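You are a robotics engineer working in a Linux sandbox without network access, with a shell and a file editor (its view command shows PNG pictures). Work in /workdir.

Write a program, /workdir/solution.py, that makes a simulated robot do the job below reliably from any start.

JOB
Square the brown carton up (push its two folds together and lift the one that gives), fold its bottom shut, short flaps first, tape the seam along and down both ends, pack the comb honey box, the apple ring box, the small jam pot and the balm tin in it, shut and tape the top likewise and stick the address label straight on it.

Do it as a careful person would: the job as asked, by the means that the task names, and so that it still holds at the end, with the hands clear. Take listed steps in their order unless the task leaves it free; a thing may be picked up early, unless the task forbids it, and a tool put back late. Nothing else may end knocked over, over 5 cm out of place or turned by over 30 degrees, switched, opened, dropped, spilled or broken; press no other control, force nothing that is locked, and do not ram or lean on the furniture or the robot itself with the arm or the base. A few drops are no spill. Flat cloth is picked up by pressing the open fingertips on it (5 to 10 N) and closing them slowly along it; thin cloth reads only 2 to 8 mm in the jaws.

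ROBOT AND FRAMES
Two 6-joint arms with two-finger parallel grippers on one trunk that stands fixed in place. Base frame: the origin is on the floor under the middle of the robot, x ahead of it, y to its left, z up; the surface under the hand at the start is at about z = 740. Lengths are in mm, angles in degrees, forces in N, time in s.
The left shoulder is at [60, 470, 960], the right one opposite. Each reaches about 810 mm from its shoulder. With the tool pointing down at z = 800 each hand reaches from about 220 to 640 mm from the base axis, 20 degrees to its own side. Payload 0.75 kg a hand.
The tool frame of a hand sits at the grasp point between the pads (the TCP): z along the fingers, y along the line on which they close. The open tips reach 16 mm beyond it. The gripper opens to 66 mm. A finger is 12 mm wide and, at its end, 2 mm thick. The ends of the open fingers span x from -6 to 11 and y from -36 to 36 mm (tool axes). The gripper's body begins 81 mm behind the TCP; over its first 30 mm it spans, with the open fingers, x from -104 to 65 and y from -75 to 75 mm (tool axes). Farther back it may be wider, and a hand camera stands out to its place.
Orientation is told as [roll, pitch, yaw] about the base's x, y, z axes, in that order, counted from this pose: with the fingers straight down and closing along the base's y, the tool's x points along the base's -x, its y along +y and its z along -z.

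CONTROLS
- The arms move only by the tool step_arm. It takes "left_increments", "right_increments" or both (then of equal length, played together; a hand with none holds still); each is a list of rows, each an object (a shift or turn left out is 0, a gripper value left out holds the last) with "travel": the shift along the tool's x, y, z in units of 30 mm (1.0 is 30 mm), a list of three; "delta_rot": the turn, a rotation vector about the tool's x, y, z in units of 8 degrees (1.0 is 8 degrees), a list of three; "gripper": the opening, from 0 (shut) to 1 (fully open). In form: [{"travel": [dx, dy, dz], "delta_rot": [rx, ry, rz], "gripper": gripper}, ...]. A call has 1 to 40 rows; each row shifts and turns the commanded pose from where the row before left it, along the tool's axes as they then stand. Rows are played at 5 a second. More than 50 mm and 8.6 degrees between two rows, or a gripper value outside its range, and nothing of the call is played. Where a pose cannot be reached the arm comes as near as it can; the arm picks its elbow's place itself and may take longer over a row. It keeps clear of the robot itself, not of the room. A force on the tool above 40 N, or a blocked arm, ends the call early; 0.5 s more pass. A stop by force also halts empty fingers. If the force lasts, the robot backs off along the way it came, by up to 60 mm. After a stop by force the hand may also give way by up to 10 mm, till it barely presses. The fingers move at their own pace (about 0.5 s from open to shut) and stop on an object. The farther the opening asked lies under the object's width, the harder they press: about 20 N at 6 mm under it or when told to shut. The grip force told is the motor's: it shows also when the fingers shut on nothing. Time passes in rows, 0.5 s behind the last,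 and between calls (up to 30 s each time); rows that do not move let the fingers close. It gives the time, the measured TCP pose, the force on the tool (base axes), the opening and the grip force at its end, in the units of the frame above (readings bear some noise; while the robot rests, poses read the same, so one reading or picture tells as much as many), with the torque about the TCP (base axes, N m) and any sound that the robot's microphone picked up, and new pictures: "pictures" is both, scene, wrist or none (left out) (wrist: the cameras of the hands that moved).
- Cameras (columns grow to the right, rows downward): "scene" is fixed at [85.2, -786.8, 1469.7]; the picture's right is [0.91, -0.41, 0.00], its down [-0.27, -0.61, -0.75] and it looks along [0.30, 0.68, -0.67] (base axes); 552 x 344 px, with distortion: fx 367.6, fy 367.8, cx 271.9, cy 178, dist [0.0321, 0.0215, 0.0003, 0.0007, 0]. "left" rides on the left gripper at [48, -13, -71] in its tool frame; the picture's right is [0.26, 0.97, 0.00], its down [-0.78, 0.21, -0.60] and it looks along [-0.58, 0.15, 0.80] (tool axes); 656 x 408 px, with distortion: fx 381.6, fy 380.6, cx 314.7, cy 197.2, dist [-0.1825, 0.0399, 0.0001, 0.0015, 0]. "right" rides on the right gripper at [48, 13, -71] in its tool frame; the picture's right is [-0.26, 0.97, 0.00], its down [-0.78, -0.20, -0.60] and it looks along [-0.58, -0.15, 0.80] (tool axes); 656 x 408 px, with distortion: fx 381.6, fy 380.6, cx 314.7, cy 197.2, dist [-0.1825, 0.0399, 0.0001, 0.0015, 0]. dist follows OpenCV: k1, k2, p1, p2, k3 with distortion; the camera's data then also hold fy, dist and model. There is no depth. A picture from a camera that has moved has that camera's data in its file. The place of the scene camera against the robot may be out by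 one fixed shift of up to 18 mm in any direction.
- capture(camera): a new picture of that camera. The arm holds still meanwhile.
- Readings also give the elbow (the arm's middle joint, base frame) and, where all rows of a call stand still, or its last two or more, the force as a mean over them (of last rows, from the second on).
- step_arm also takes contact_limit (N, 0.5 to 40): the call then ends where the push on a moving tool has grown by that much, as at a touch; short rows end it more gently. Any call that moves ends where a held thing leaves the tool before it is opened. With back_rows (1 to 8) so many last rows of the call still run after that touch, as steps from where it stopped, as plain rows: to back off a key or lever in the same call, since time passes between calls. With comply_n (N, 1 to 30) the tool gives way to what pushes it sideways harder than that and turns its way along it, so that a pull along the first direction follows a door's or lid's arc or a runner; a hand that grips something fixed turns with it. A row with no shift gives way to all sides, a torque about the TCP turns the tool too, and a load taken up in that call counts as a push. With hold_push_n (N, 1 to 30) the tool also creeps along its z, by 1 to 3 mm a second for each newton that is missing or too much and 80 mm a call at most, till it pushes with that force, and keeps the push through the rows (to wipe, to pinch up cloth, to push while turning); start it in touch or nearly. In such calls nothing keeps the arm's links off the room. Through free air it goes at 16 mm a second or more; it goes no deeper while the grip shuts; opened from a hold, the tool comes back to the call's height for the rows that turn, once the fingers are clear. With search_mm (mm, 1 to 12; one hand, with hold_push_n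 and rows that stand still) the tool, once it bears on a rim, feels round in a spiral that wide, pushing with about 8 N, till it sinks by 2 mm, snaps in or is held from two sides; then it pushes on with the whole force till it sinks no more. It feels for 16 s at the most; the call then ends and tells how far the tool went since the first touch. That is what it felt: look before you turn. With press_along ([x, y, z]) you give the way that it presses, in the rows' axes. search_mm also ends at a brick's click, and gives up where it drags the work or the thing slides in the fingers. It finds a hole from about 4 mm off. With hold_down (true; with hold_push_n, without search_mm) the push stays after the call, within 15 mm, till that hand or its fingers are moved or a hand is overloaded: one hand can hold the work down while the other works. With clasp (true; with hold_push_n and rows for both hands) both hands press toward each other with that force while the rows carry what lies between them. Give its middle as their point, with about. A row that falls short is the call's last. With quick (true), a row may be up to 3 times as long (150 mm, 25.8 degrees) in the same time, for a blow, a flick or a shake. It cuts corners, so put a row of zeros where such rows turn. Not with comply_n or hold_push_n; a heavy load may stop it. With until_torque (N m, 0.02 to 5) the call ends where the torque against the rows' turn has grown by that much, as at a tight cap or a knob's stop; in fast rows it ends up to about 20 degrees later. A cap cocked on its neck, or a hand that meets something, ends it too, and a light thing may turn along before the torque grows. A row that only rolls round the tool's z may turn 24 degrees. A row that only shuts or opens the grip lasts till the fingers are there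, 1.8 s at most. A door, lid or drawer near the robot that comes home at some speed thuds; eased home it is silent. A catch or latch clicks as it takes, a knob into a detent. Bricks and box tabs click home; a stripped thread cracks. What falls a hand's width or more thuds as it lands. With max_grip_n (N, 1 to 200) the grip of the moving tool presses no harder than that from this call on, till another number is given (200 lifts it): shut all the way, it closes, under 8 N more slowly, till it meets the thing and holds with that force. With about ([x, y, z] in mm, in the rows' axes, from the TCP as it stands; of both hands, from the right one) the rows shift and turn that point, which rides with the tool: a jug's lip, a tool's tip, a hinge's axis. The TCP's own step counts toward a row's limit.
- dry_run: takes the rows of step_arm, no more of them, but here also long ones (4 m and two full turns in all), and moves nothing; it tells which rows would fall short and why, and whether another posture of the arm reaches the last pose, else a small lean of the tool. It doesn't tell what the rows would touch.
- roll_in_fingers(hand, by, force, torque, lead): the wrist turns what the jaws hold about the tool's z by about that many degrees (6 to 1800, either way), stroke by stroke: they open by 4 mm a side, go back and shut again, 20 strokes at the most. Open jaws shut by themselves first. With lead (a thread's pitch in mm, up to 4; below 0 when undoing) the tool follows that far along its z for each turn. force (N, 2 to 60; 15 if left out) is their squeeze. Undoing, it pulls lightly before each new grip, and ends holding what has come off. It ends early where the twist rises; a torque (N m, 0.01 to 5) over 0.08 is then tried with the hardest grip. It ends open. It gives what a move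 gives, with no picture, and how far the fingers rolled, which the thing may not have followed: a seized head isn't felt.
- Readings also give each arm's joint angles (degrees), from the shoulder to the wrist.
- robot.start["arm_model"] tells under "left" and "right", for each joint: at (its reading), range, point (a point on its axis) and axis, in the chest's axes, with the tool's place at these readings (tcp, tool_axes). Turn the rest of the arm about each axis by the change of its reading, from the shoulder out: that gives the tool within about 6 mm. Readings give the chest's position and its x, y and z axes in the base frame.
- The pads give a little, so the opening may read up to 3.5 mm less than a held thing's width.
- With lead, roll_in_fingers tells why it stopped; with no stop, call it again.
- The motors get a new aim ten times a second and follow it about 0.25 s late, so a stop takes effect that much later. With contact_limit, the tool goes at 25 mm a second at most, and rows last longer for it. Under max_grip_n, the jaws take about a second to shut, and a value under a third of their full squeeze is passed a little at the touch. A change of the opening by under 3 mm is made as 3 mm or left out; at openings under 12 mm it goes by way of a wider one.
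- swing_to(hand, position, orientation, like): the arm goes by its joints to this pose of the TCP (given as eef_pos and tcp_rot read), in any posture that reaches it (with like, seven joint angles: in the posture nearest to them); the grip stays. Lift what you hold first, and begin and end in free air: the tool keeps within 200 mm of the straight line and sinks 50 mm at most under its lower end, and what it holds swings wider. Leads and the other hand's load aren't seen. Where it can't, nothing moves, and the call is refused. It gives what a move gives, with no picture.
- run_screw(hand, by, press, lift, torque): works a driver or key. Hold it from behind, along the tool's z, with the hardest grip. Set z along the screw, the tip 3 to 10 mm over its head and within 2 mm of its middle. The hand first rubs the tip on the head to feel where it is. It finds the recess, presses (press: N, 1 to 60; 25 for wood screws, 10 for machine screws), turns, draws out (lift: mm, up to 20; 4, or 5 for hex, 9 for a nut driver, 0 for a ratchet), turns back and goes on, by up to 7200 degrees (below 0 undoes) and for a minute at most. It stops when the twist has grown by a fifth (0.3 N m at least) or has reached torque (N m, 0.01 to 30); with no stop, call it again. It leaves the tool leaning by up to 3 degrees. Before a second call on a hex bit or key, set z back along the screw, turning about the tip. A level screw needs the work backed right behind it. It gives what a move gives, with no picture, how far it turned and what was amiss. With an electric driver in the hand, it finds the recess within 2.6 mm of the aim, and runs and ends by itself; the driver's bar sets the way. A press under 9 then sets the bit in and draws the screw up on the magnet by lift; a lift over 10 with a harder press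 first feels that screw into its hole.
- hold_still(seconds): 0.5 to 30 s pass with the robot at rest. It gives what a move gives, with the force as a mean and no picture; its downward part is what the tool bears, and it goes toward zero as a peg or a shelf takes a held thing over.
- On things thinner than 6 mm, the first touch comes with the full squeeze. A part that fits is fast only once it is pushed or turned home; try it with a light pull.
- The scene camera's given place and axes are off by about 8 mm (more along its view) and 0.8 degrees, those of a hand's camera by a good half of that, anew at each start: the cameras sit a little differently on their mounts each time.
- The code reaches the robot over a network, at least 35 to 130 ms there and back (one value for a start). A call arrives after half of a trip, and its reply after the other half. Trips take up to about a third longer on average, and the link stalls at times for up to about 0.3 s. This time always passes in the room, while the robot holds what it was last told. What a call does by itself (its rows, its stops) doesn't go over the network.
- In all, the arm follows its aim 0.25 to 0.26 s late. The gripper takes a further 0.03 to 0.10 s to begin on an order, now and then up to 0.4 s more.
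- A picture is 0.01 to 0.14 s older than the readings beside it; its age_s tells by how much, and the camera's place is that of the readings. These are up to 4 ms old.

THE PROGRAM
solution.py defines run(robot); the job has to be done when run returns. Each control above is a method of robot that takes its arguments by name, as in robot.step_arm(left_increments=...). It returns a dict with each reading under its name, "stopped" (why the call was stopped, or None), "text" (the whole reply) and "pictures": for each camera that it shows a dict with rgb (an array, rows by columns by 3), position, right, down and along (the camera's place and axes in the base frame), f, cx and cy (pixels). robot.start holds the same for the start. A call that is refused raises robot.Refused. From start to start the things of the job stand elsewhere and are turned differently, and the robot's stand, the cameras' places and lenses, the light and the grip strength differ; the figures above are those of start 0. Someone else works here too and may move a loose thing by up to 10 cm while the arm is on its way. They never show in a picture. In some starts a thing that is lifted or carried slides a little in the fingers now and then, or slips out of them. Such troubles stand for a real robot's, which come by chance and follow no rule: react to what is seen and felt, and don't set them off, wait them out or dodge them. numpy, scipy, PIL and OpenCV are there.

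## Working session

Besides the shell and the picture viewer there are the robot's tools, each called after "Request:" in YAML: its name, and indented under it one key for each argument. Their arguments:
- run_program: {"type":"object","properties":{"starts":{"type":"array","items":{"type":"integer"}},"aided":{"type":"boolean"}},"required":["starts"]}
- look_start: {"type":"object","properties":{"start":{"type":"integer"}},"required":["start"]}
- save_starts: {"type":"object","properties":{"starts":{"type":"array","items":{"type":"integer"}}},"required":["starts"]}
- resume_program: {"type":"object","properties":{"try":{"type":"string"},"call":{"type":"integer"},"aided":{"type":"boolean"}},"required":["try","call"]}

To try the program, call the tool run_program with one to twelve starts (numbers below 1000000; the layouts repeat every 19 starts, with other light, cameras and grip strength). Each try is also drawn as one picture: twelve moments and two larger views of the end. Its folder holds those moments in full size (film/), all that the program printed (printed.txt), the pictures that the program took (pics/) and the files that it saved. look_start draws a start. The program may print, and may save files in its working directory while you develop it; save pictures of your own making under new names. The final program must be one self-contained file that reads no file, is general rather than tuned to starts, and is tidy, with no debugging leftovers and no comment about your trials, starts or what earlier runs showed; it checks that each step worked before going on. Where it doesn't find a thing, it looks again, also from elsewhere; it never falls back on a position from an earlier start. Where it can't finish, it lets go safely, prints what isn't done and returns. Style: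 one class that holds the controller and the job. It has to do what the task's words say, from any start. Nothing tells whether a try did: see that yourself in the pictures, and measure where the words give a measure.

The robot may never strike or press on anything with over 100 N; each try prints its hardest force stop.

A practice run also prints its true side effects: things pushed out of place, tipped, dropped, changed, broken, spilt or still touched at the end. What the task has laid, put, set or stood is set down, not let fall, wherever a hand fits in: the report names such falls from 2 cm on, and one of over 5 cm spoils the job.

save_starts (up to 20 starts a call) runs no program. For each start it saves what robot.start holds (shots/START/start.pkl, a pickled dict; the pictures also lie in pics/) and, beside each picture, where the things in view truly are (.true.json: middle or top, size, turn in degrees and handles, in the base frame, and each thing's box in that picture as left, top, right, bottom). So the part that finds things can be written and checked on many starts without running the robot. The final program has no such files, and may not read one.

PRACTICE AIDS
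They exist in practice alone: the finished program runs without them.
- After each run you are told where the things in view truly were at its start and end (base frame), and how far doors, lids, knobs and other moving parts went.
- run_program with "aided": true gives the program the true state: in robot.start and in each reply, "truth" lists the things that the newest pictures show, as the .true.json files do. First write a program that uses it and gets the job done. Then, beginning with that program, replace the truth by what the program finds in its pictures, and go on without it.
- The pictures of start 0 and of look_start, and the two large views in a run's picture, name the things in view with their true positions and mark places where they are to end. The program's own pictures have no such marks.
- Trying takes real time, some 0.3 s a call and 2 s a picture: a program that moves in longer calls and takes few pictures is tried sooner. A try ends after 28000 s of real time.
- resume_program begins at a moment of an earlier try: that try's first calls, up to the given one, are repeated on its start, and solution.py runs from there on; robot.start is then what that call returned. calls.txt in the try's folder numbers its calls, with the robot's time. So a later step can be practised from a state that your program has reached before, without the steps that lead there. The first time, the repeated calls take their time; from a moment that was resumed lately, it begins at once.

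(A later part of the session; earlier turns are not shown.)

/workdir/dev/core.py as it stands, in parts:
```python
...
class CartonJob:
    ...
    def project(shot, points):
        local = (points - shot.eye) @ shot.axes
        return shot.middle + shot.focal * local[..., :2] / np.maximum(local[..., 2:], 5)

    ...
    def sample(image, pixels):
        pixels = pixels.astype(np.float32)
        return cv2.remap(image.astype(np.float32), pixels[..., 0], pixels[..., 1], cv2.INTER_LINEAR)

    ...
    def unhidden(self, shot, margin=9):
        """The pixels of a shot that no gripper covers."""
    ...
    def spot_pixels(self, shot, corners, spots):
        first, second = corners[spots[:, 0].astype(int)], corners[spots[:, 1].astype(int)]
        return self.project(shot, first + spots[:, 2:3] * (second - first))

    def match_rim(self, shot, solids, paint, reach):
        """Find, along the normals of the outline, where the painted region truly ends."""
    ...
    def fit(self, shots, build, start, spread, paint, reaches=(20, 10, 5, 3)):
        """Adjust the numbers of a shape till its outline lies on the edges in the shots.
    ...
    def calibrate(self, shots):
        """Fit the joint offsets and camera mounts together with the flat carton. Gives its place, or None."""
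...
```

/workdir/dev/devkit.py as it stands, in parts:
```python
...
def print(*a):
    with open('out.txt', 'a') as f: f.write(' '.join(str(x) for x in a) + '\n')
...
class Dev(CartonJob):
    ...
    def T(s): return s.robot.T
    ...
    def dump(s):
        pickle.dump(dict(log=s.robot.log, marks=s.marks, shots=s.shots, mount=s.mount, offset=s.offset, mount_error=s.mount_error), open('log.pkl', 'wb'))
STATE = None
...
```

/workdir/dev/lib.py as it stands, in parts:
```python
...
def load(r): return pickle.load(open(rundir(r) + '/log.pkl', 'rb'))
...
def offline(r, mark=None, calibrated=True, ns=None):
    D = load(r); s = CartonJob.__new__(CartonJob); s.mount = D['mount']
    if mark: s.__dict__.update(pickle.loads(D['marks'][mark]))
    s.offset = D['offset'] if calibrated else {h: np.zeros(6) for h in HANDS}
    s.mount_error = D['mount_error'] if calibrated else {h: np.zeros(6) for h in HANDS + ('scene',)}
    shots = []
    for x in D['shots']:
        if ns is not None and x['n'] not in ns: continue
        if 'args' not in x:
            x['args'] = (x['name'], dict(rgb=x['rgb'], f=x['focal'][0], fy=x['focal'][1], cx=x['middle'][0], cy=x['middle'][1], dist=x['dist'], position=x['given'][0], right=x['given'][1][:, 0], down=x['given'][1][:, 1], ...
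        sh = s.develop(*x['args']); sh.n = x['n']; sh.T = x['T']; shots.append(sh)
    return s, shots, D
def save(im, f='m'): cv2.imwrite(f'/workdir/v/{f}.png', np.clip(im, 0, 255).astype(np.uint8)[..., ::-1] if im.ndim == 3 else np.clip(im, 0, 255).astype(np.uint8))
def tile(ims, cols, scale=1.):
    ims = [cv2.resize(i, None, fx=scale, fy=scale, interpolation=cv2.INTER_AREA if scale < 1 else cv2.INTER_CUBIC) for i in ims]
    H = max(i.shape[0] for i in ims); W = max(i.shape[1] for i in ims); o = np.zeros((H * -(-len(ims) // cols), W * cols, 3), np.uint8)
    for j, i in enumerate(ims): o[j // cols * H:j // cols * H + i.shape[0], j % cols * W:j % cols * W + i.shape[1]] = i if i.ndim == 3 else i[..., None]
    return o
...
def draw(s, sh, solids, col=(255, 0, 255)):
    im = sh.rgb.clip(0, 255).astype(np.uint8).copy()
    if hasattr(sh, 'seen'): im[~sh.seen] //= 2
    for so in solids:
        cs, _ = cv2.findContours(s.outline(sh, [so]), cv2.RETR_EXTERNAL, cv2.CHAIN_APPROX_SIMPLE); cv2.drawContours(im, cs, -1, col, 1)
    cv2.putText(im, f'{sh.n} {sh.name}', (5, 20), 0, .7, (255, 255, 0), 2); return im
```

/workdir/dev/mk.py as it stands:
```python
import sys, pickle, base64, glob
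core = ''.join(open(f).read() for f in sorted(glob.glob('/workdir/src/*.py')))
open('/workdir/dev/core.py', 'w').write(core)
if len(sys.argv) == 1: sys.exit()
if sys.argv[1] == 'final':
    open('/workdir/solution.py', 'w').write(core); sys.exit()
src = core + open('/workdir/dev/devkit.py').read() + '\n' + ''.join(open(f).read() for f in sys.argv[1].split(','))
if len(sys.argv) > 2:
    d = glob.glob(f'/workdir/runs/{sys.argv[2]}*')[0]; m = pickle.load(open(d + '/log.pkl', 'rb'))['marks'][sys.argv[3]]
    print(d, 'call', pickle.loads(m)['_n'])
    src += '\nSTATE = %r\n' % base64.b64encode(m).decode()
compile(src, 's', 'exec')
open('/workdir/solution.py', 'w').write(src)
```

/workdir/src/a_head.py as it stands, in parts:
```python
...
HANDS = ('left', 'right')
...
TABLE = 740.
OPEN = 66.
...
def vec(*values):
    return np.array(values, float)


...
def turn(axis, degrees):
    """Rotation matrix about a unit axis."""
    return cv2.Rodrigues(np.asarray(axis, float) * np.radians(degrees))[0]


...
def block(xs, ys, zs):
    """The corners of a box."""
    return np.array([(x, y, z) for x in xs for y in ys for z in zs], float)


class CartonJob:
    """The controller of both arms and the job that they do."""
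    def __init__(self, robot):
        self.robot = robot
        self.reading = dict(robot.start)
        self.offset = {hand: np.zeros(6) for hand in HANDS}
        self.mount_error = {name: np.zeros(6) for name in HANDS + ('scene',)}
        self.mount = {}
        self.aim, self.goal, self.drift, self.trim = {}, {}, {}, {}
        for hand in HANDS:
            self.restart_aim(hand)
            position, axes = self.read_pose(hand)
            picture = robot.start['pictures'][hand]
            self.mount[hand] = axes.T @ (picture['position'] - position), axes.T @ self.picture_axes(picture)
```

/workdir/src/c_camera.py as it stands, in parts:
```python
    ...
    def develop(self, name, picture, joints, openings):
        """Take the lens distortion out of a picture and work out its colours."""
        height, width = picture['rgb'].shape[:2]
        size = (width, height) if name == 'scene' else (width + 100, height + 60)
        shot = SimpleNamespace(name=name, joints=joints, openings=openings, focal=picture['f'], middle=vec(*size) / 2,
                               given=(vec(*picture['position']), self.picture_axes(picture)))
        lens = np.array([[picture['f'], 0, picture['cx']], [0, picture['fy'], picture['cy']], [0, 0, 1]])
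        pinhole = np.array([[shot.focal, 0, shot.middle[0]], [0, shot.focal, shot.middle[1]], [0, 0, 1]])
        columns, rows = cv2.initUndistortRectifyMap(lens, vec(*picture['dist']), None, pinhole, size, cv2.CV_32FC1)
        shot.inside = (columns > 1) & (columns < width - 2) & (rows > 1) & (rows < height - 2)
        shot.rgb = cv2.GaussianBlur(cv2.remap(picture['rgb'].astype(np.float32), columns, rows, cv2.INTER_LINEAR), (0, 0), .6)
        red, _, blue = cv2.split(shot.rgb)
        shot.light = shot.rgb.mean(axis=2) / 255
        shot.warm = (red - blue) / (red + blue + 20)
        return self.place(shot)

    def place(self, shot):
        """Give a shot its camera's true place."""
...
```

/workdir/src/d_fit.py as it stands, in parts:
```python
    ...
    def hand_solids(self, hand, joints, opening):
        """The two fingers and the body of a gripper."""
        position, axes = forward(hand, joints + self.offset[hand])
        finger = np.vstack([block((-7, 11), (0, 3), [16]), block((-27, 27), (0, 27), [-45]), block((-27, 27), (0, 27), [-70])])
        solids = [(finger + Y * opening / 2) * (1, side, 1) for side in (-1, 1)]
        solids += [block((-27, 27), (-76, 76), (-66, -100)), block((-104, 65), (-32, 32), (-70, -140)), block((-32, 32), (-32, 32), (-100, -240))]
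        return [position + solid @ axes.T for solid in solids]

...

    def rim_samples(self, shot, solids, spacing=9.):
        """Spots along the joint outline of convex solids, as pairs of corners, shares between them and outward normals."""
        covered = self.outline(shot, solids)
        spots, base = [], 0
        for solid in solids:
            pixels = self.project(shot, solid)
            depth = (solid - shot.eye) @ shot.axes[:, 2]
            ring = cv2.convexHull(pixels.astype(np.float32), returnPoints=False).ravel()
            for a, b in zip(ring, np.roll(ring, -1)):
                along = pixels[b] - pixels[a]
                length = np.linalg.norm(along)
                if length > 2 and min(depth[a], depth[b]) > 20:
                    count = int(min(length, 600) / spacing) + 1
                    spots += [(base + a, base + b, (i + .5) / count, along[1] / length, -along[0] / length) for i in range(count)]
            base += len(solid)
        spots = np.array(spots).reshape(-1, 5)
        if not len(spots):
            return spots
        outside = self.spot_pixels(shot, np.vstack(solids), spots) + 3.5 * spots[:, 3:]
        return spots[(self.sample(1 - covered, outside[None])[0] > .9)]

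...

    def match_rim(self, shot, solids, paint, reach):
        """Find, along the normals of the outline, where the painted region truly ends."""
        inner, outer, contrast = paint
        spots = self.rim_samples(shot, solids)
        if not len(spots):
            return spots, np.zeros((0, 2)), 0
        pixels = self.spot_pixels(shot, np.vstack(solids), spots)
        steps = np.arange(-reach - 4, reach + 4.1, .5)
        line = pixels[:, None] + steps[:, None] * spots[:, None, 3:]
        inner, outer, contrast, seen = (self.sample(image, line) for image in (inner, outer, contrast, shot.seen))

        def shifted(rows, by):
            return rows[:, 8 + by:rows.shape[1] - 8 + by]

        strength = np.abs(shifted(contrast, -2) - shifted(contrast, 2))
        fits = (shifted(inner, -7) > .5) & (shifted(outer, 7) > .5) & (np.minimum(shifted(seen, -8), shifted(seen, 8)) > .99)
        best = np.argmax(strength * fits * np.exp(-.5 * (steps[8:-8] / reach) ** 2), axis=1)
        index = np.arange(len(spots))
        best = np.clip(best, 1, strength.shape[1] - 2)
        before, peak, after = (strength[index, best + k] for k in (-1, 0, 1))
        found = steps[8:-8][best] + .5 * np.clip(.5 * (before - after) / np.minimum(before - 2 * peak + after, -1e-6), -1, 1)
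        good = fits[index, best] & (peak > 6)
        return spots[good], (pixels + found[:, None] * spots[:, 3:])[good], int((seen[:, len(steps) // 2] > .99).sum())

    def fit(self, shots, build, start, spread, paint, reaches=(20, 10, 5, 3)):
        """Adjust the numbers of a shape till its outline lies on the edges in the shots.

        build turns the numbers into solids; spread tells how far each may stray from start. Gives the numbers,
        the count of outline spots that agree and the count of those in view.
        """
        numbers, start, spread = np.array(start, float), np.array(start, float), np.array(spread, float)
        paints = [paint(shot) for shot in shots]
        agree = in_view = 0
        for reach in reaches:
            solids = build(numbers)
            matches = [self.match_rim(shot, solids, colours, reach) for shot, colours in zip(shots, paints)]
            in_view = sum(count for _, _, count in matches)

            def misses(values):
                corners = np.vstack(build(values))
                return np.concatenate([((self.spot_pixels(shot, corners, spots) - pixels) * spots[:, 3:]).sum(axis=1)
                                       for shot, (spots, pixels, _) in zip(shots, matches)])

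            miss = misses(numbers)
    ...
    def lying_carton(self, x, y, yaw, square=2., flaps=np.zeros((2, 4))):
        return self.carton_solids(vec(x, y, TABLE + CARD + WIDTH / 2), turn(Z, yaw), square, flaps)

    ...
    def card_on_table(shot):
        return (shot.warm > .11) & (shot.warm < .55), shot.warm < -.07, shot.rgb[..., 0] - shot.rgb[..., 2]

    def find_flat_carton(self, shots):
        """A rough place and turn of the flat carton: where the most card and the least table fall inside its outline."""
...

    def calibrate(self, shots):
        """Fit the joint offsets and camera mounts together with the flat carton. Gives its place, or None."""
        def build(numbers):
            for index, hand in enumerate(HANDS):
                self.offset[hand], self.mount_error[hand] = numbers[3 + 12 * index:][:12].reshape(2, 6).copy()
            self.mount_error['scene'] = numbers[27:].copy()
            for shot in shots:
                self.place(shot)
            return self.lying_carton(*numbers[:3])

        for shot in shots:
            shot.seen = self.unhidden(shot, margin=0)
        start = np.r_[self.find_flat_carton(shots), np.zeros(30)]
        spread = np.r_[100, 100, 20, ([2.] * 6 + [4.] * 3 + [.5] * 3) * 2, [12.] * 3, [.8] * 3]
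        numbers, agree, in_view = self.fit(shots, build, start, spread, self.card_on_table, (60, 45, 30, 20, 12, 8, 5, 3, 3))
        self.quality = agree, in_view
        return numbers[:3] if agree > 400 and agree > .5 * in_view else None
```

View /workdir/v/m.png

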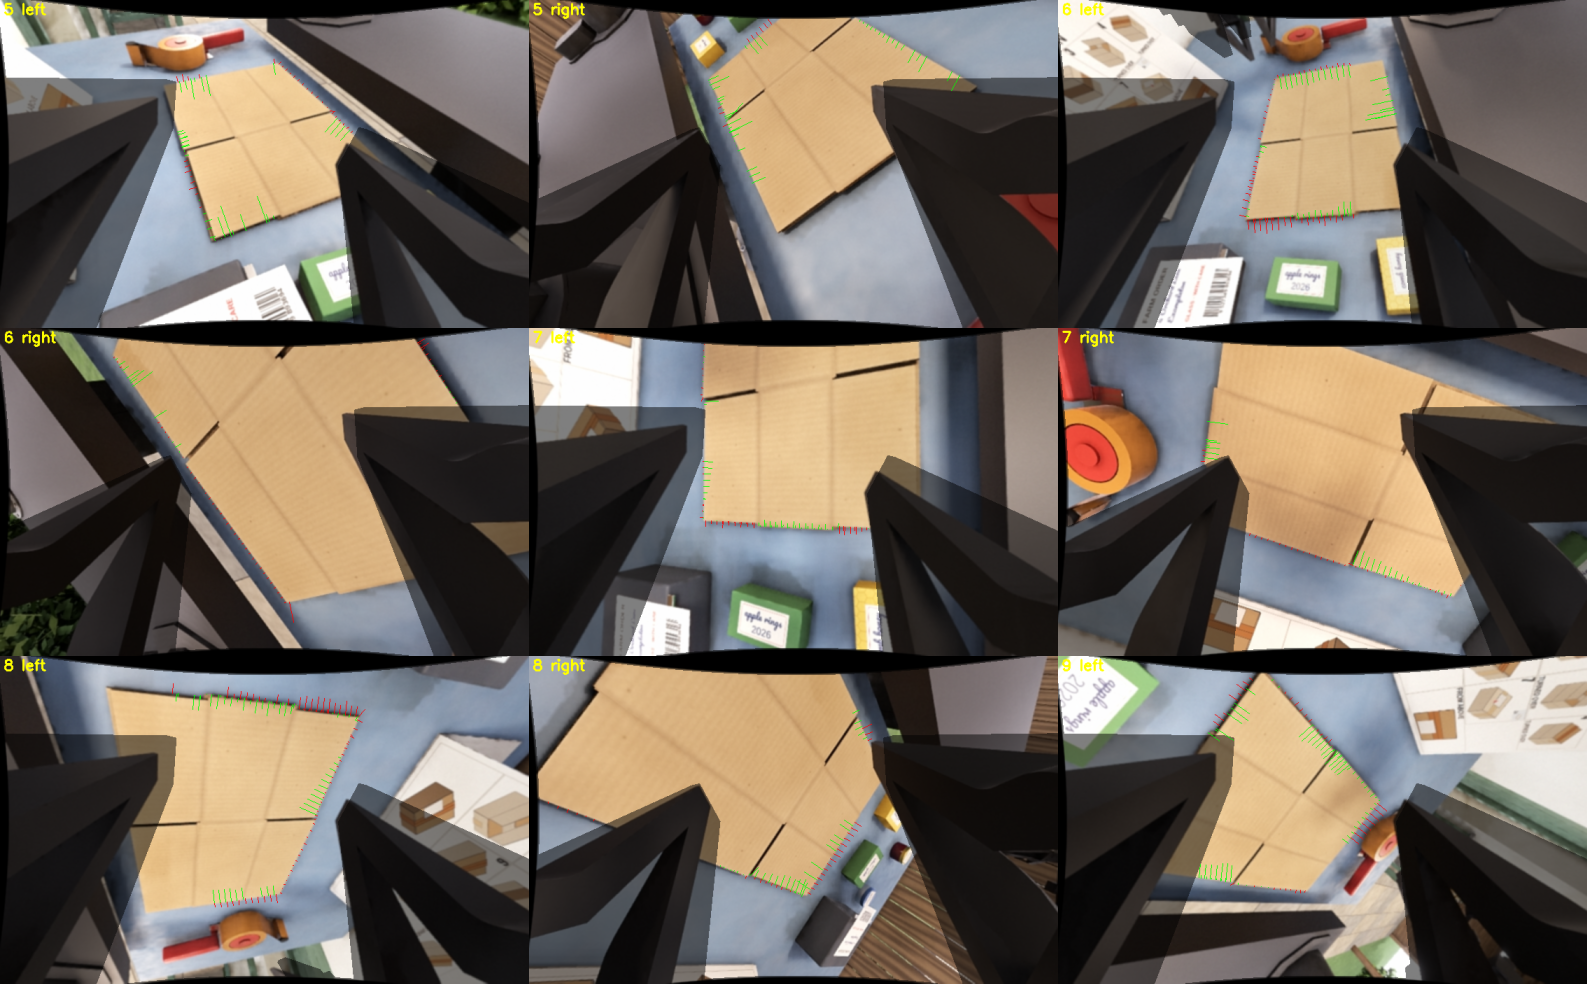

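```bash
cd /workdir/dev; cat > t10.py <<'E'
from lib import *
from scipy.optimize import least_squares
np.set_printoptions(precision=2)
C=[]
for k in range(10):
    s,S,D=offline(f'009_start{k}'); o=''
    for name in HANDS+('scene',):
        px=[];cd=[]
        for sh in S:
            if sh.name!=name: continue
            g=np.stack(np.meshgrid(np.arange(260,560,6.),np.arange(-550,300,6.),[740.]),-1)[:,:,0]; uv=s.project(sh,g)
            ok=(s.sample(s.unhidden(sh),uv)>.99); c=s.sample(sh.rgb,uv)[ok]; px.append(c[(c.mean(1)>50)&(c.max(1)<250)])
        px=np.vstack(px); w=(px[:,0]-px[:,2])/(px[:,0]+px[:,2]); lo,hi=np.percentile(w,[5,35]); tb=np.median(px[(w>lo)&(w<hi)],0); cd=px[w>lo+.25]; cd=np.median(cd,0)
        o+=f' {name[0]} {tb/tb[1]} {cd/cd[1]/(tb/tb[1])} {tb[1]:.0f}'
        if name!='scene':
            mine=[x for x in S if x.name==name]; f=SimpleNamespace(**mine[0].__dict__); f.rgb=np.sort([x.rgb for x in mine],0)[-2]; f.k=k; C.append(f)
    print(k,o)
save(tile([c.rgb[80:380,130:630] for c in C[:12]],3,1))
pickle.dump(C,open('fingers.pkl','wb'))
E
python3 t10.py
```

```text
0  l [0.88 1.   1.13] [1.35 1.   0.65] 149 r [0.86 1.   1.14] [1.39 1.   0.64] 146 s [0.86 1.   1.14] [1.36 1.   0.66] 165
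1  l [0.87 1.   1.14] [1.33 1.   0.69] 170 r [0.83 1.   1.21] [1.38 1.   0.66] 147 s [0.85 1.   1.16] [1.36 1.   0.67] 161
2  l [0.91 1.   1.11] [1.28 1.   0.68] 160 r [0.9 1.  1.1] [1.32 1.   0.66] 161 s [0.92 1.   1.11] [1.32 1.   0.67] 167
3  l [0.82 1.   1.18] [1.31 1.   0.68] 183 r [0.83 1.   1.16] [1.31 1.   0.68] 164 s [0.88 1.   1.11] [1.28 1.   0.7 ] 179
4  l [0.88 1.   1.12] [1.32 1.   0.68] 175 r [0.86 1.   1.12] [1.36 1.   0.65] 149 s [0.87 1.   1.08] [1.37 1.   0.65] 155
5  l [0.92 1.   1.11] [1.3  1.   0.66] 166 r [0.94 1.   1.08] [1.31 1.   0.67] 149 s [0.96 1.   1.08] [1.3  1.   0.67] 163
6  l [0.9  1.   1.14] [1.37 1.   0.63] 127 r [0.89 1.   1.14] [1.42 1.   0.62] 138 s [0.86 1.   1.17] [1.38 1.   0.63] 142
7  l [0.9  1.   1.07] [1.29 1.   0.7 ] 174 r [0.88 1.   1.12] [1.36 1.   0.68] 205 s [0.88 1.   1.12] [1.33 1.   0.67] 169
8  l [0.9  1.   1.12] [1.3  1.   0.69] 174 r [0.86 1.   1.17] [1.38 1.   0.65] 146 s [0.86 1.   1.16] [1.35 1.   0.66] 156
9  l [0.93 1.   1.08] [1.23 1.   0.71] 182 r [0.9  1.   1.13] [1.3  1.   0.67] 188 s [0.94 1.   1.06] [1.22 1.   0.72] 186
```

View /workdir/v/m.png

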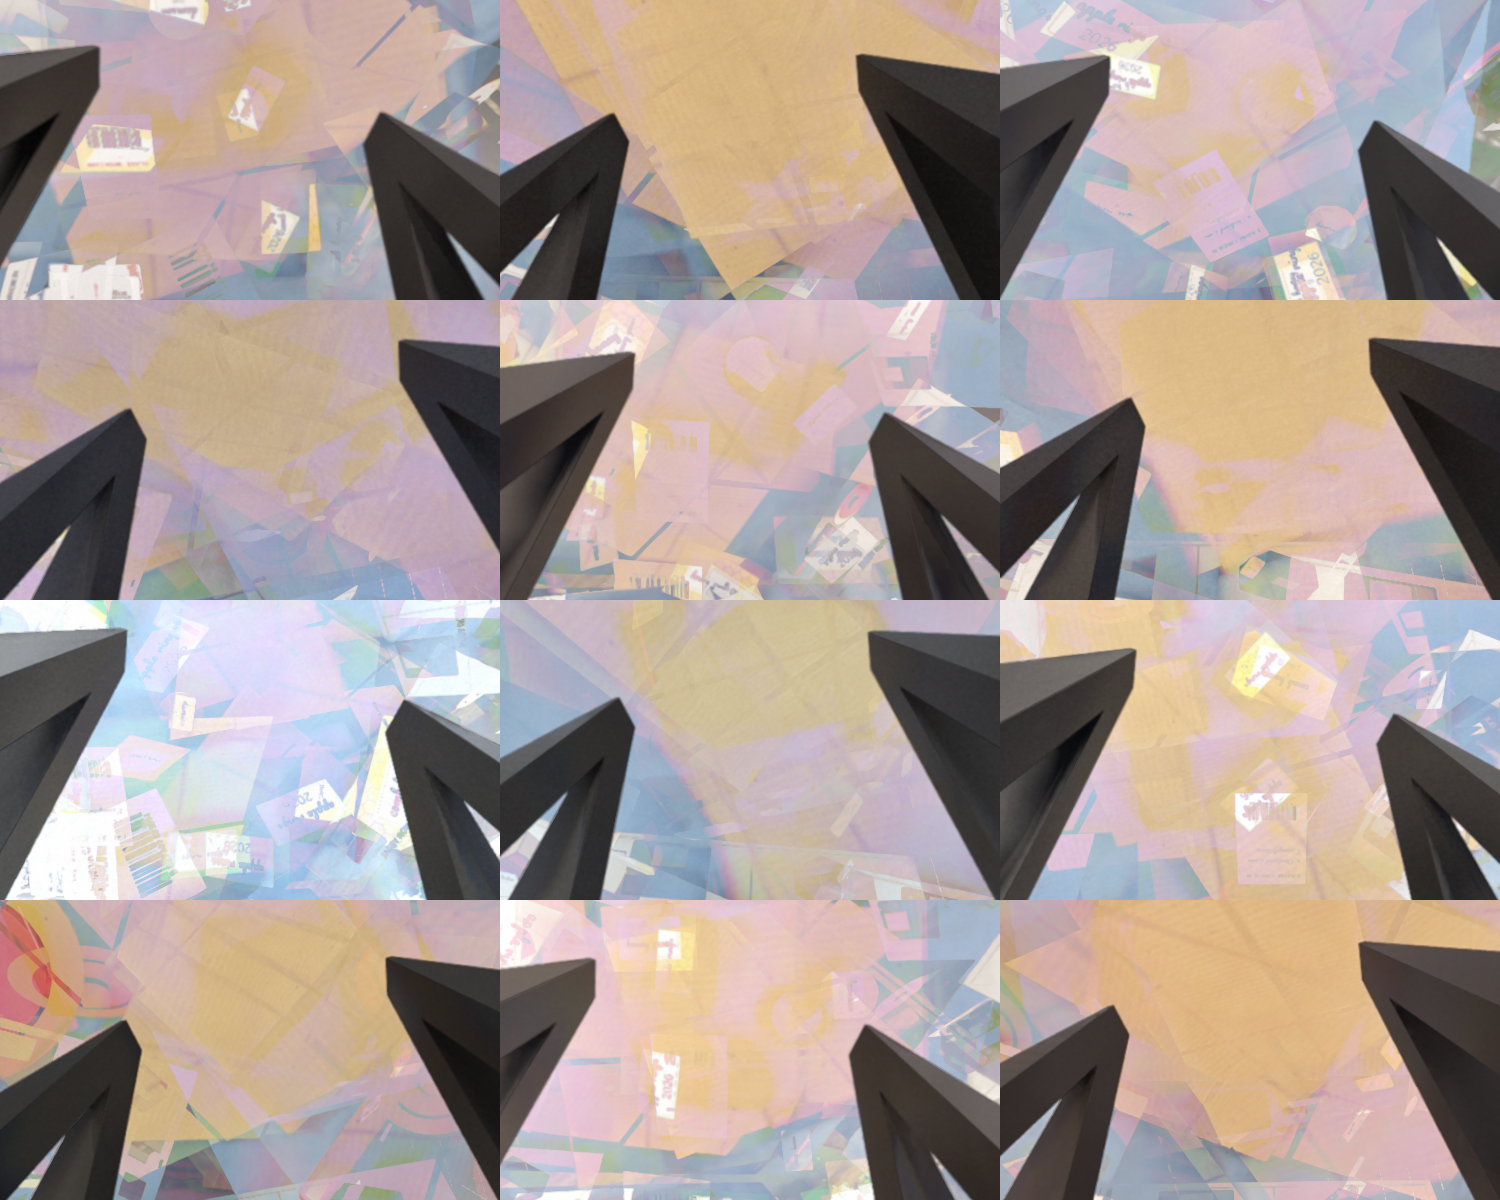

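```bash
cd /workdir/dev; cat > t11.py <<'E'
from lib import *
from scipy.optimize import least_squares
np.set_printoptions(precision=2)
C=pickle.load(open('fingers.pkl','rb')); s=CartonJob.__new__(CartonJob)
M={k:load(f'009_start{k}')['mount'] for k in range(10)}
def fingers(g,op=66): 
    f=np.vstack([block((g[4],g[5]),(0,g[6]),[16]),block((g[0],g[1]),(g[2],g[3]),[-25])]); return [(f+Y*op/2)*(1,sd,1) for sd in(-1,1)]
def put(c,e): c.eye=M[c.k][c.name][0]+e[:3]; c.axes=turn(e[3:],1)@M[c.k][c.name][1]
def paint(c):
    l=c.rgb.max(2); return l<125,l>135,l
g=vec(-17,17,0,16,-6,6,2); E=np.zeros((len(C),6))
for c in C: c.seen=c.inside.copy(); c.seen[360:]=False; c.seen[:,:130]=False; c.seen[:,640:]=False
for it in range(3):
    ms=[]
    for c,e in zip(C,E):
        def build(x): put(c,x); return fingers(g)
        x,a,n=s.fit([c],build,np.zeros(6),[4,4,4,.4,.4,.4],paint,(40,25,12,6,3)); e[:]=x; ms.append(s.match_rim(c,fingers(g),paint(c),4))
    def res(v):
        out=[]
        for c,e,(sp,px,n) in zip(C,v[7:].reshape(-1,6),ms):
            put(c,e); out+=[((s.spot_pixels(c,np.vstack(fingers(v[:7])),sp)-px)*sp[:,3:]).sum(1),e/[4,4,4,.4,.4,.4]]
        return np.concatenate(out+[(v[4:7]-[-6,6,2])/.5])
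    r=least_squares(res,np.r_[g,E.ravel()],loss='soft_l1',max_nfev=6); g=r.x[:7]; E=r.x[7:].reshape(-1,6); print(g,np.median(np.abs(r.fun)),[len(m[0]) for m in ms][:6])
for c,e in zip(C,E): print(c.k,c.name,e)
print(E[::2].mean(0),E[1::2].mean(0),E.std(0))
ims=[]
for c,e in list(zip(C,E))[:4]: put(c,e); ims.append(draw(s,c,fingers(g))[80:380,130:630])
save(tile(ims,2,1.5))
E
python3 t11.py
```

```text
[-16.91  16.19   1.17  15.9   -6.57   6.57   1.01] 0.33889847069548557 [54, 66, 58, 69, 67, 70]
[-17.94  15.91   2.45  15.62  -7.23   6.62   0.42] 0.3698428764416016 [75, 75, 67, 76, 76, 75]
[-19.87  15.61   3.48  15.54  -6.44   6.24   0.74] 0.1392732293912905 [76, 76, 66, 78, 74, 74]
0 left [-6.53  2.7  12.47 -0.02 -0.35  0.24]
0 right [-0.71  3.45 -0.16 -0.32 -0.25 -0.  ]
1 left [-1.66  2.11  4.83  0.05 -0.09  0.08]
1 right [-4.45 -4.08  6.54 -0.03 -0.51  0.5 ]
2 left [-2.5  -2.77  2.54  0.16  0.05 -0.01]
2 right [-1.76 -1.47 -4.94 -0.49 -0.44 -0.08]
3 left [-4.13  1.03  0.31  0.09 -0.06  0.62]
3 right [-5.26  0.59 -0.19 -0.4  -0.35  0.71]
4 left [-4.17 -4.36  5.89  0.3  -0.32 -0.51]
4 right [-2.16 -1.85  5.15  0.02  0.25  0.21]
5 left [-1.33  4.9   6.77 -0.01  0.2   0.12]
5 right [-4.27  2.87 -0.29 -0.37  0.14  0.47]
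6 left [-4.01  2.68  3.18 -0.   -0.6   0.05]
6 right [-5.45  0.89  3.08 -0.25 -0.46 -0.41]
7 left [-5.47 -1.13  3.78  0.1  -0.62  0.02]
7 right [-3.12  2.58  1.23 -0.5  -0.13  0.84]
8 left [-1.78 -4.79 -2.17  0.33 -0.31 -0.47]
8 right [-8.46 -2.26  6.66 -0.56 -0.2   0.09]
9 left [-8.16  2.86  4.88  0.19 -0.48 -0.3 ]
9 right [ 1.89  0.32 -6.83 -0.03  0.08  0.32]
[-3.97  0.32  4.25  0.12 -0.26 -0.02] [-3.37  0.1   1.03 -0.29 -0.19  0.26] [2.47 2.81 4.33 0.26 0.26 0.37]
```

View /workdir/v/m.png

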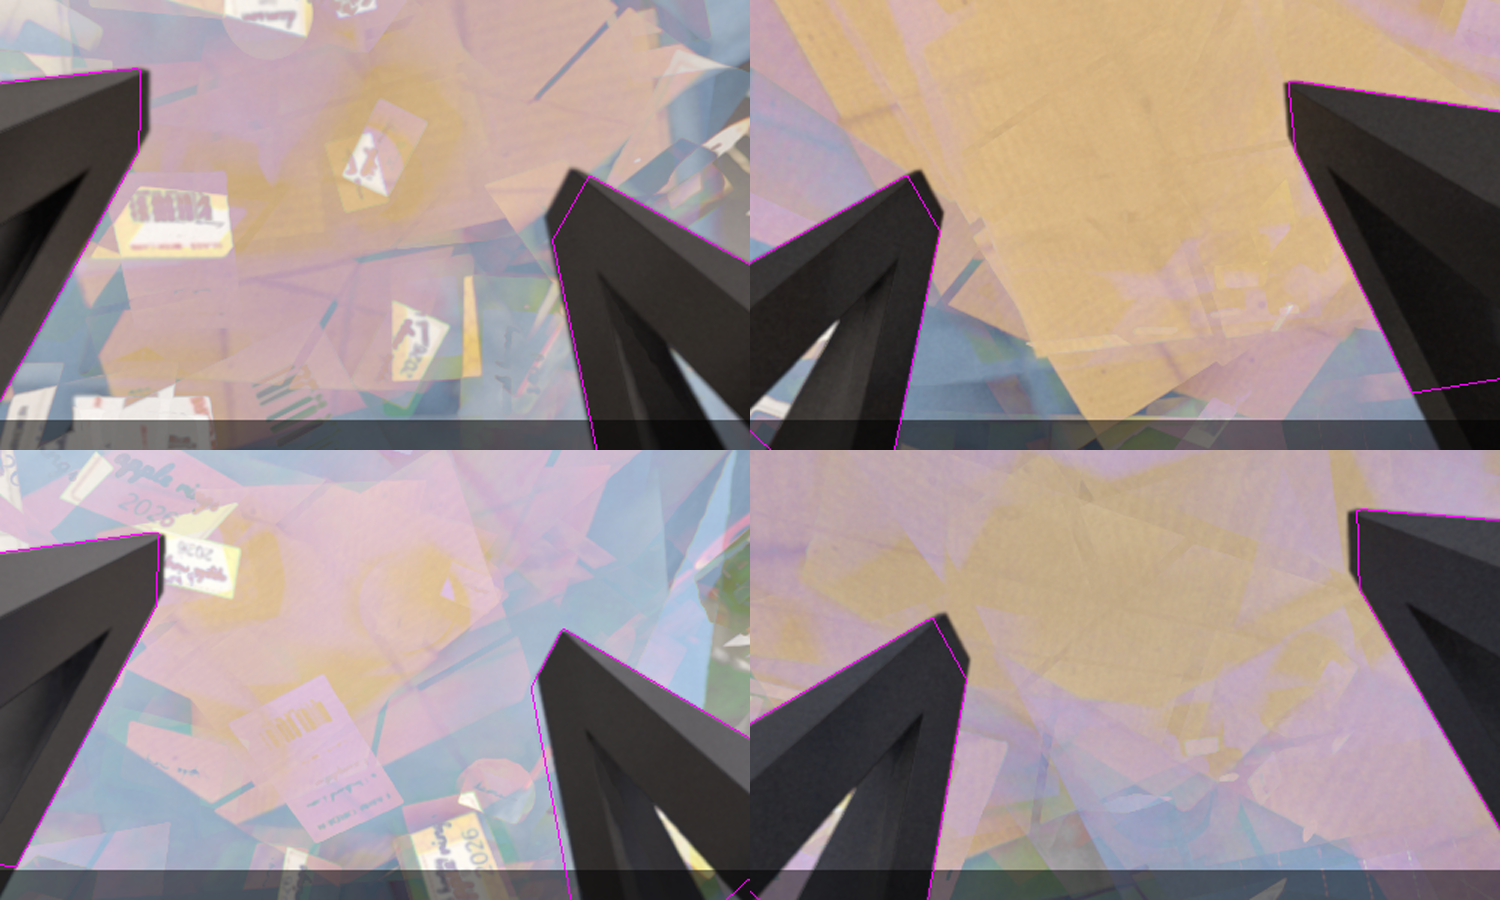

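```bash
cd /workdir/dev; python3 - <<'E'
from lib import *
B={}
for k in range(10):
    s,S,D=offline(f'009_start{k}'); s.calibrate(S); B[k]=s.mount_error
pickle.dump(B,open('ba.pkl','wb'))
E
cat > t11.py <<'E'
from lib import *
np.set_printoptions(precision=2)
C=pickle.load(open('fingers.pkl','rb')); s=CartonJob.__new__(CartonJob); B=pickle.load(open('ba.pkl','rb'))
M={k:load(f'009_start{k}')['mount'] for k in range(10)}
rs=s.rim_samples; s.rim_samples=lambda a,b:rs(a,b,3.)
def fingers(g,op=66): 
    f=np.vstack([block((g[4],g[5]),(g[7],g[7]+g[6]),[g[8]]),block((g[0],g[1]),(g[2],g[3]),[-25])]); return [(f+Y*op/2)*(1,sd,1) for sd in(-1,1)]
def put(c,e): c.eye=M[c.k][c.name][0]+e[:3]; c.axes=turn(e[3:],1)@M[c.k][c.name][1]
def paint(c):
    l=c.rgb.max(2); return l<125,l>135,l
g=vec(-16,19,2,15.5,-2.5,8.5,1,0,16); E=np.array([B[c.k][c.name] for c in C]); E0=E.copy()
for c in C: c.seen=c.inside.copy(); c.seen[330:]=False; c.seen[:,:130]=False; c.seen[:,640:]=False
for it in range(5):
    ms=[]
    for c,e,e0 in zip(C,E,E0):
        def build(x): put(c,x); return fingers(g)
        x,a,n=s.fit([c],build,e0,[4,4,4,.2,.2,.4],paint,(40,25,12,8,5)); e[:]=x; ms.append(s.match_rim(c,fingers(g),paint(c),8 if it<3 else 3))
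    def res(v):
        out=[]
        for c,e,e0,(sp,px,n) in zip(C,v[9:].reshape(-1,6),E0,ms):
            put(c,e); out+=[((s.spot_pixels(c,np.vstack(fingers(v[:9])),sp)-px)*sp[:,3:]).sum(1)/2,(e-e0)/[1.5,1.5,2,.1,.1,.4]]
        return np.concatenate(out+[(v[6:9]-[2,0,16])/[.5,.5,2],(v[:4]-g[:4])/5])
    v=np.r_[g,E.ravel()]
    for j in range(2):
        r=res(v); J=np.column_stack([(res(v+e*.01)-r)/.01 for e in np.eye(len(v))]); w=1/(1+(r/2)**2); v=v-np.linalg.solve(J.T@(J*w[:,None]),J.T@(w*r))
    g=v[:9]; E=v[9:].reshape(-1,6); print(g,np.median(np.abs(r))*2,[len(m[0]) for m in ms][:6])
print((E-E0)[::2].mean(0),(E-E0)[1::2].mean(0),(E-E0).std(0),E.mean(0),E.std(0))
ims=[]
for c,e in list(zip(C,E))[:4]: put(c,e); ims.append(draw(s,c,fingers(g))[80:380,130:630])
save(tile(ims,2,1.3))
E
python3 t11.py
```

```text
[-18.06  16.53   4.52  20.78  -2.55   7.43   1.89   0.41  18.87] 0.15363826933130548 [237, 226, 232, 240, 230, 233]
[-18.7   16.2    4.86  21.58  -2.97   7.13   1.72   0.62  19.72] 0.13061351908722493 [247, 234, 239, 247, 237, 240]
[-19.23  16.07   5.12  22.13  -3.28   6.88   1.73   0.82  20.38] 0.12551548688046704 [247, 236, 241, 249, 239, 240]
[-19.35  16.23   5.19  21.75  -3.38   6.82   1.79   0.89  20.5 ] 0.11936524491638685 [248, 236, 243, 250, 239, 241]
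[-19.6   16.15   5.31  22.06  -3.51   6.71   1.8    0.98  20.8 ] 0.1191167215346132 [249, 236, 243, 250, 240, 241]
[-0.21 -1.01  2.03 -0.01  0.    0.01] [ 0.2   0.45  0.86 -0.01  0.    0.04] [0.84 0.99 1.81 0.02 0.02 0.38] [-0.75 -0.02  1.1  -0.08 -0.05  0.04] [2.97 2.93 5.47 0.24 0.24 0.36]
```

View /workdir/v/m.png

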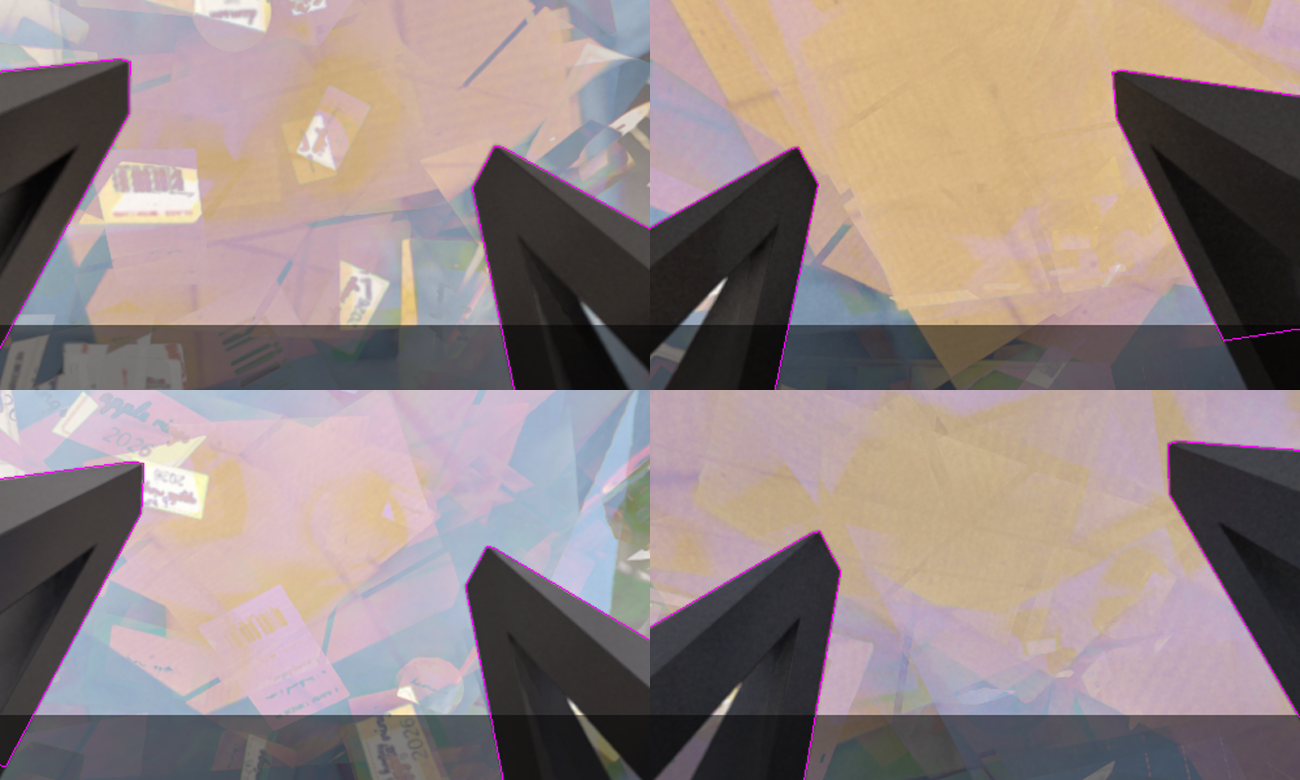

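```bash
cd /workdir/dev; sed -i 's|(v\[6:9\]-\[2,0,16\])/\[.5,.5,2\]|(v[6:9]-[2,0,16])/[.5,.02,2]|; s|range(5)|range(4)|' t11.py; python3 t11.py; cd ../src; python3 - <<'E'
a=open('c_camera.py').read()
a=a.replace("""        shot.rgb = cv2.GaussianBlur(cv2.remap(picture['rgb'].astype(np.float32), columns, rows, cv2.INTER_LINEAR), (0, 0), .6)
        red, _, blue = cv2.split(shot.rgb)
        shot.light = shot.rgb.mean(axis=2) / 255
        shot.warm = (red - blue) / (red + blue + 20)
        return self.place(shot)
""","""        shot.raw = cv2.GaussianBlur(cv2.remap(picture['rgb'].astype(np.float32), columns, rows, cv2.INTER_LINEAR), (0, 0), .6)
        self.tint(self.place(shot))
        shot.seen = self.unhidden(shot)
        return shot

    def tint(self, shot):
        \"\"\"Take the camera's colour cast out of a shot.\"\"\"
        shot.rgb = shot.raw * self.balance[shot.name].astype(np.float32)
        red, green, blue = cv2.split(shot.rgb)
        shot.light = (red + green + blue) / 3
        shot.warm = (red - blue) / (red + blue + 20)
        shot.green = (2 * green - red - blue) / (2 * green + red + blue + 40)

    def balance_colours(self, shots):
        \"\"\"Set a camera's gains so that the table, the bluest large area before the robot, always has the same hue.\"\"\"
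        grid = np.stack(np.meshgrid(np.arange(260, 560, 6.), np.arange(-550, 300, 6.), [TABLE]), axis=-1)[:, :, 0]
        colours = np.vstack([self.sample(shot.raw, self.project(shot, grid))[self.sample(shot.seen, self.project(shot, grid)) > .99]
                             for shot in shots])
        colours = colours[(colours.mean(axis=1) > 50) & (colours.max(axis=1) < 250)]
        if len(colours) > 300:
            colours = colours[np.argsort(colours[:, 0] / colours[:, 2])]
            table = np.median(colours[len(colours) // 20:len(colours) // 3], axis=0)
            self.balance[shots[0].name] = np.clip(vec(.87, 1, 1.14) * table[1] / table, .85, 1.15)
        for shot in shots:
            self.tint(shot)
""")
open('c_camera.py','w').write(a)
a=open('a_head.py').read()
a=a.replace("        self.mount = {}\n","        self.balance = {name: np.ones(3) for name in self.mount_error}\n        self.mount = {}\n")
open('a_head.py','w').write(a)
a=open('d_fit.py').read()
a=a.replace("def rim_samples(self, shot, solids, spacing=9.)","def rim_samples(self, shot, solids, spacing)").replace("def match_rim(self, shot, solids, paint, reach)","def match_rim(self, shot, solids, paint, reach, spacing=9.)").replace("spots = self.rim_samples(shot, solids)","spots = self.rim_samples(shot, solids, spacing)")
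a=a.replace("reaches=(20, 10, 5, 3)):","reaches=(20, 10, 5, 3), spacing=9.):").replace("colours, reach) for","colours, reach, spacing) for")
i=a.index("    def calibrate(")
a=a[:i]+'''    def fit_mount(self, shots):
        """Place a hand camera on its gripper by the outline of the open fingers, which is the same in all its shots."""
        hand, fingers = shots[0].name, SimpleNamespace(**vars(shots[0]))
        fingers.light = np.sort([shot.raw.max(axis=2) for shot in shots], axis=0)[-2]
        rows, columns = np.indices(fingers.light.shape)
        fingers.seen = fingers.inside & (rows < 330) & (np.abs(columns - fingers.middle[0]) < 255)
        tip = np.vstack([block((-2.6, 7.3), (0, 1.8), [18.3]), block((-18.6, 16.3), (4.1, 20.5), [-25])]) + Y * OPEN / 2

        def build(error):
            fingers.eye, fingers.axes = self.mount[hand][0] + error[:3], turn(error[3:], 1) @ self.mount[hand][1]
            return [tip, tip * (1, -1, 1)]

        error, agree, in_view = self.fit([fingers], build, np.zeros(6), [5] * 3 + [.3] * 3,
                                         lambda shot: (shot.light < 125, shot.light > 135, shot.light), (45, 30, 18, 12, 8, 5, 3), 3.)
        return (error, [.8] * 3 + [.4] * 3) if agree > .6 * in_view else (np.zeros(6), [4.] * 3 + [.4] * 3)

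    def calibrate(self, shots):
        """Fit the joint offsets and camera mounts together with the flat carton. Gives its place, or None."""
        def build(numbers):
            for index, hand in enumerate(HANDS):
                self.offset[hand], self.mount_error[hand] = numbers[3 + 12 * index:][:12].reshape(2, 6).copy()
            self.mount_error['scene'] = numbers[27:].copy()
            for shot in shots:
                self.place(shot)
            return self.flat_faces(*numbers[:3])

        start, spread = [], [100, 100, 20]
        for name in self.balance:
            own = [shot for shot in shots if shot.name == name]
            self.balance_colours(own)
            if name in HANDS:
                self.mount_error[name], doubt = self.fit_mount(own)
                start += [0] * 6 + list(self.mount_error[name])
                spread += [2.] * 6 + doubt
        for shot in shots:
            shot.seen = self.unhidden(self.place(shot))
        start = np.r_[self.find_flat_carton(shots), start, np.zeros(6)]
        numbers, agree, in_view = self.fit(shots, build, start, spread + [12.] * 3 + [.8] * 3, self.card_on_table,
                                           (60, 45, 30, 20, 12, 8, 5, 3, 3))
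        self.quality = agree, in_view
        return numbers[:3] if agree > 400 and agree > .5 * in_view else None

    def flat_faces(self, x, y, yaw):
        """The upper layer of the flat carton: its back and left walls with their flaps."""
        return self.lying_carton(x, y, yaw)[6:]
'''
a=a.replace("np.vstack([block((-7, 11), (0, 3), [16]), block((-27, 27), (0, 27), [-45]), block((-27, 27), (0, 27), [-70])])","np.vstack([block((-3, 8), (0, 2), [18.5]), block((-26, 21), (0, 30), [-45]), block((-26, 21), (0, 30), [-66])])")
open('d_fit.py','w').write(a)
E
cd ../dev; sed -i "s|s.mount = D\['mount'\]|s.mount = D['mount']; s.balance = D.get('balance') or {h: np.ones(3) for h in HANDS + ('scene',)}|" lib.py; sed -i "s|mount=s.mount, |mount=s.mount, balance=s.balance, |" devkit.py; python3 mk.py; cat > t8.py <<'E'
from lib import *
np.set_printoptions(precision=2)
R={}
for k in range(10):
  for var in ('all','top','face','facewarm','allwarm'):
    s,S,D=offline(f'009_start{k}'); t=D['log'][-1]['T']['brown carton']; t0=time.time()
    if var.startswith('all'): s.flat_faces=s.lying_carton
    if var.startswith('face'): s.flat_faces=lambda *a:[x[1::2] for x in s.lying_carton(*a)[6:]]
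    if var.endswith('warm'): s.card_on_table=lambda sh:(*CartonJob.card_on_table(sh)[:2],sh.warm*300)
    tr=vec(*t['centre'][:2],t['yaw']); c=s.calibrate(S)
    R.setdefault(var,[]).append(np.r_[c-tr,s.quality[0]/s.quality[1],s.offset['left'][1:3],s.offset['right'][1:3]])
for v,r in R.items(): r=np.array(r); print(v,'mean',r.mean(0),'sd',r.std(0),r[:,0].round())
E
python3 t8.py
```

```text
[-17.33  16.85   4.1   20.19  -1.95   7.9    1.88   0.    18.25] 0.14970078725957503 [237, 226, 232, 240, 230, 233]
[-17.59  16.7    4.22  20.69  -2.05   7.86   1.71   0.    18.81] 0.13057899008485607 [246, 234, 239, 247, 238, 238]
[-17.67  16.71   4.24  20.87  -2.05   7.85   1.71   0.    19.02] 0.12788124444158463 [247, 236, 240, 250, 239, 240]
[-17.67  16.91   4.24  20.37  -2.05   7.86   1.77   0.    19.  ] 0.11772429984740211 [248, 235, 241, 249, 241, 241]
[-0.2  -0.64  2.74 -0.01  0.01  0.01] [ 0.19  0.08  1.7  -0.    0.    0.04] [0.82 0.75 1.71 0.02 0.02 0.38] [-0.76 -0.03  1.88 -0.08 -0.05  0.03] [2.89 2.8  5.32 0.24 0.24 0.36]
all mean [ 0.49 -0.13  0.19  0.79  0.07  0.1   0.04 -0.06] sd [4.7  2.38 0.56 0.06 0.27 0.48 0.22 0.32] [ 6.  5.  8. -3. -3.  2.  2.  1. -7. -5.]
top mean [-1.33  1.15  0.25  0.68 -0.03  0.19 -0.06 -0.01] sd [4.56 2.74 0.79 0.05 0.28 0.48 0.29 0.39] [ 4.  5.  5. -4. -4. -1.  1. -3. -7. -8.]
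face mean [-2.64  2.79  0.42  0.63 -0.05  0.25 -0.09  0.01] sd [4.63 2.89 0.74 0.04 0.29 0.43 0.25 0.34] [ 1.  3.  4. -7. -3. -2. -0. -5. -9. -9.]
facewarm mean [-3.18  2.85  0.4   0.62 -0.04  0.26 -0.11  0.09] sd [4.58 2.94 0.73 0.04 0.27 0.41 0.27 0.38] [  1.   2.   3.  -6.  -5.  -2.  -1.  -5. -10. -10.]
allwarm mean [ 0.26 -0.06  0.22  0.77  0.13  0.07  0.   -0.02] sd [4.77 2.39 0.54 0.07 0.28 0.48 0.2  0.32] [ 6.  4.  8. -3. -4.  1.  2.  0. -8. -5.]
```

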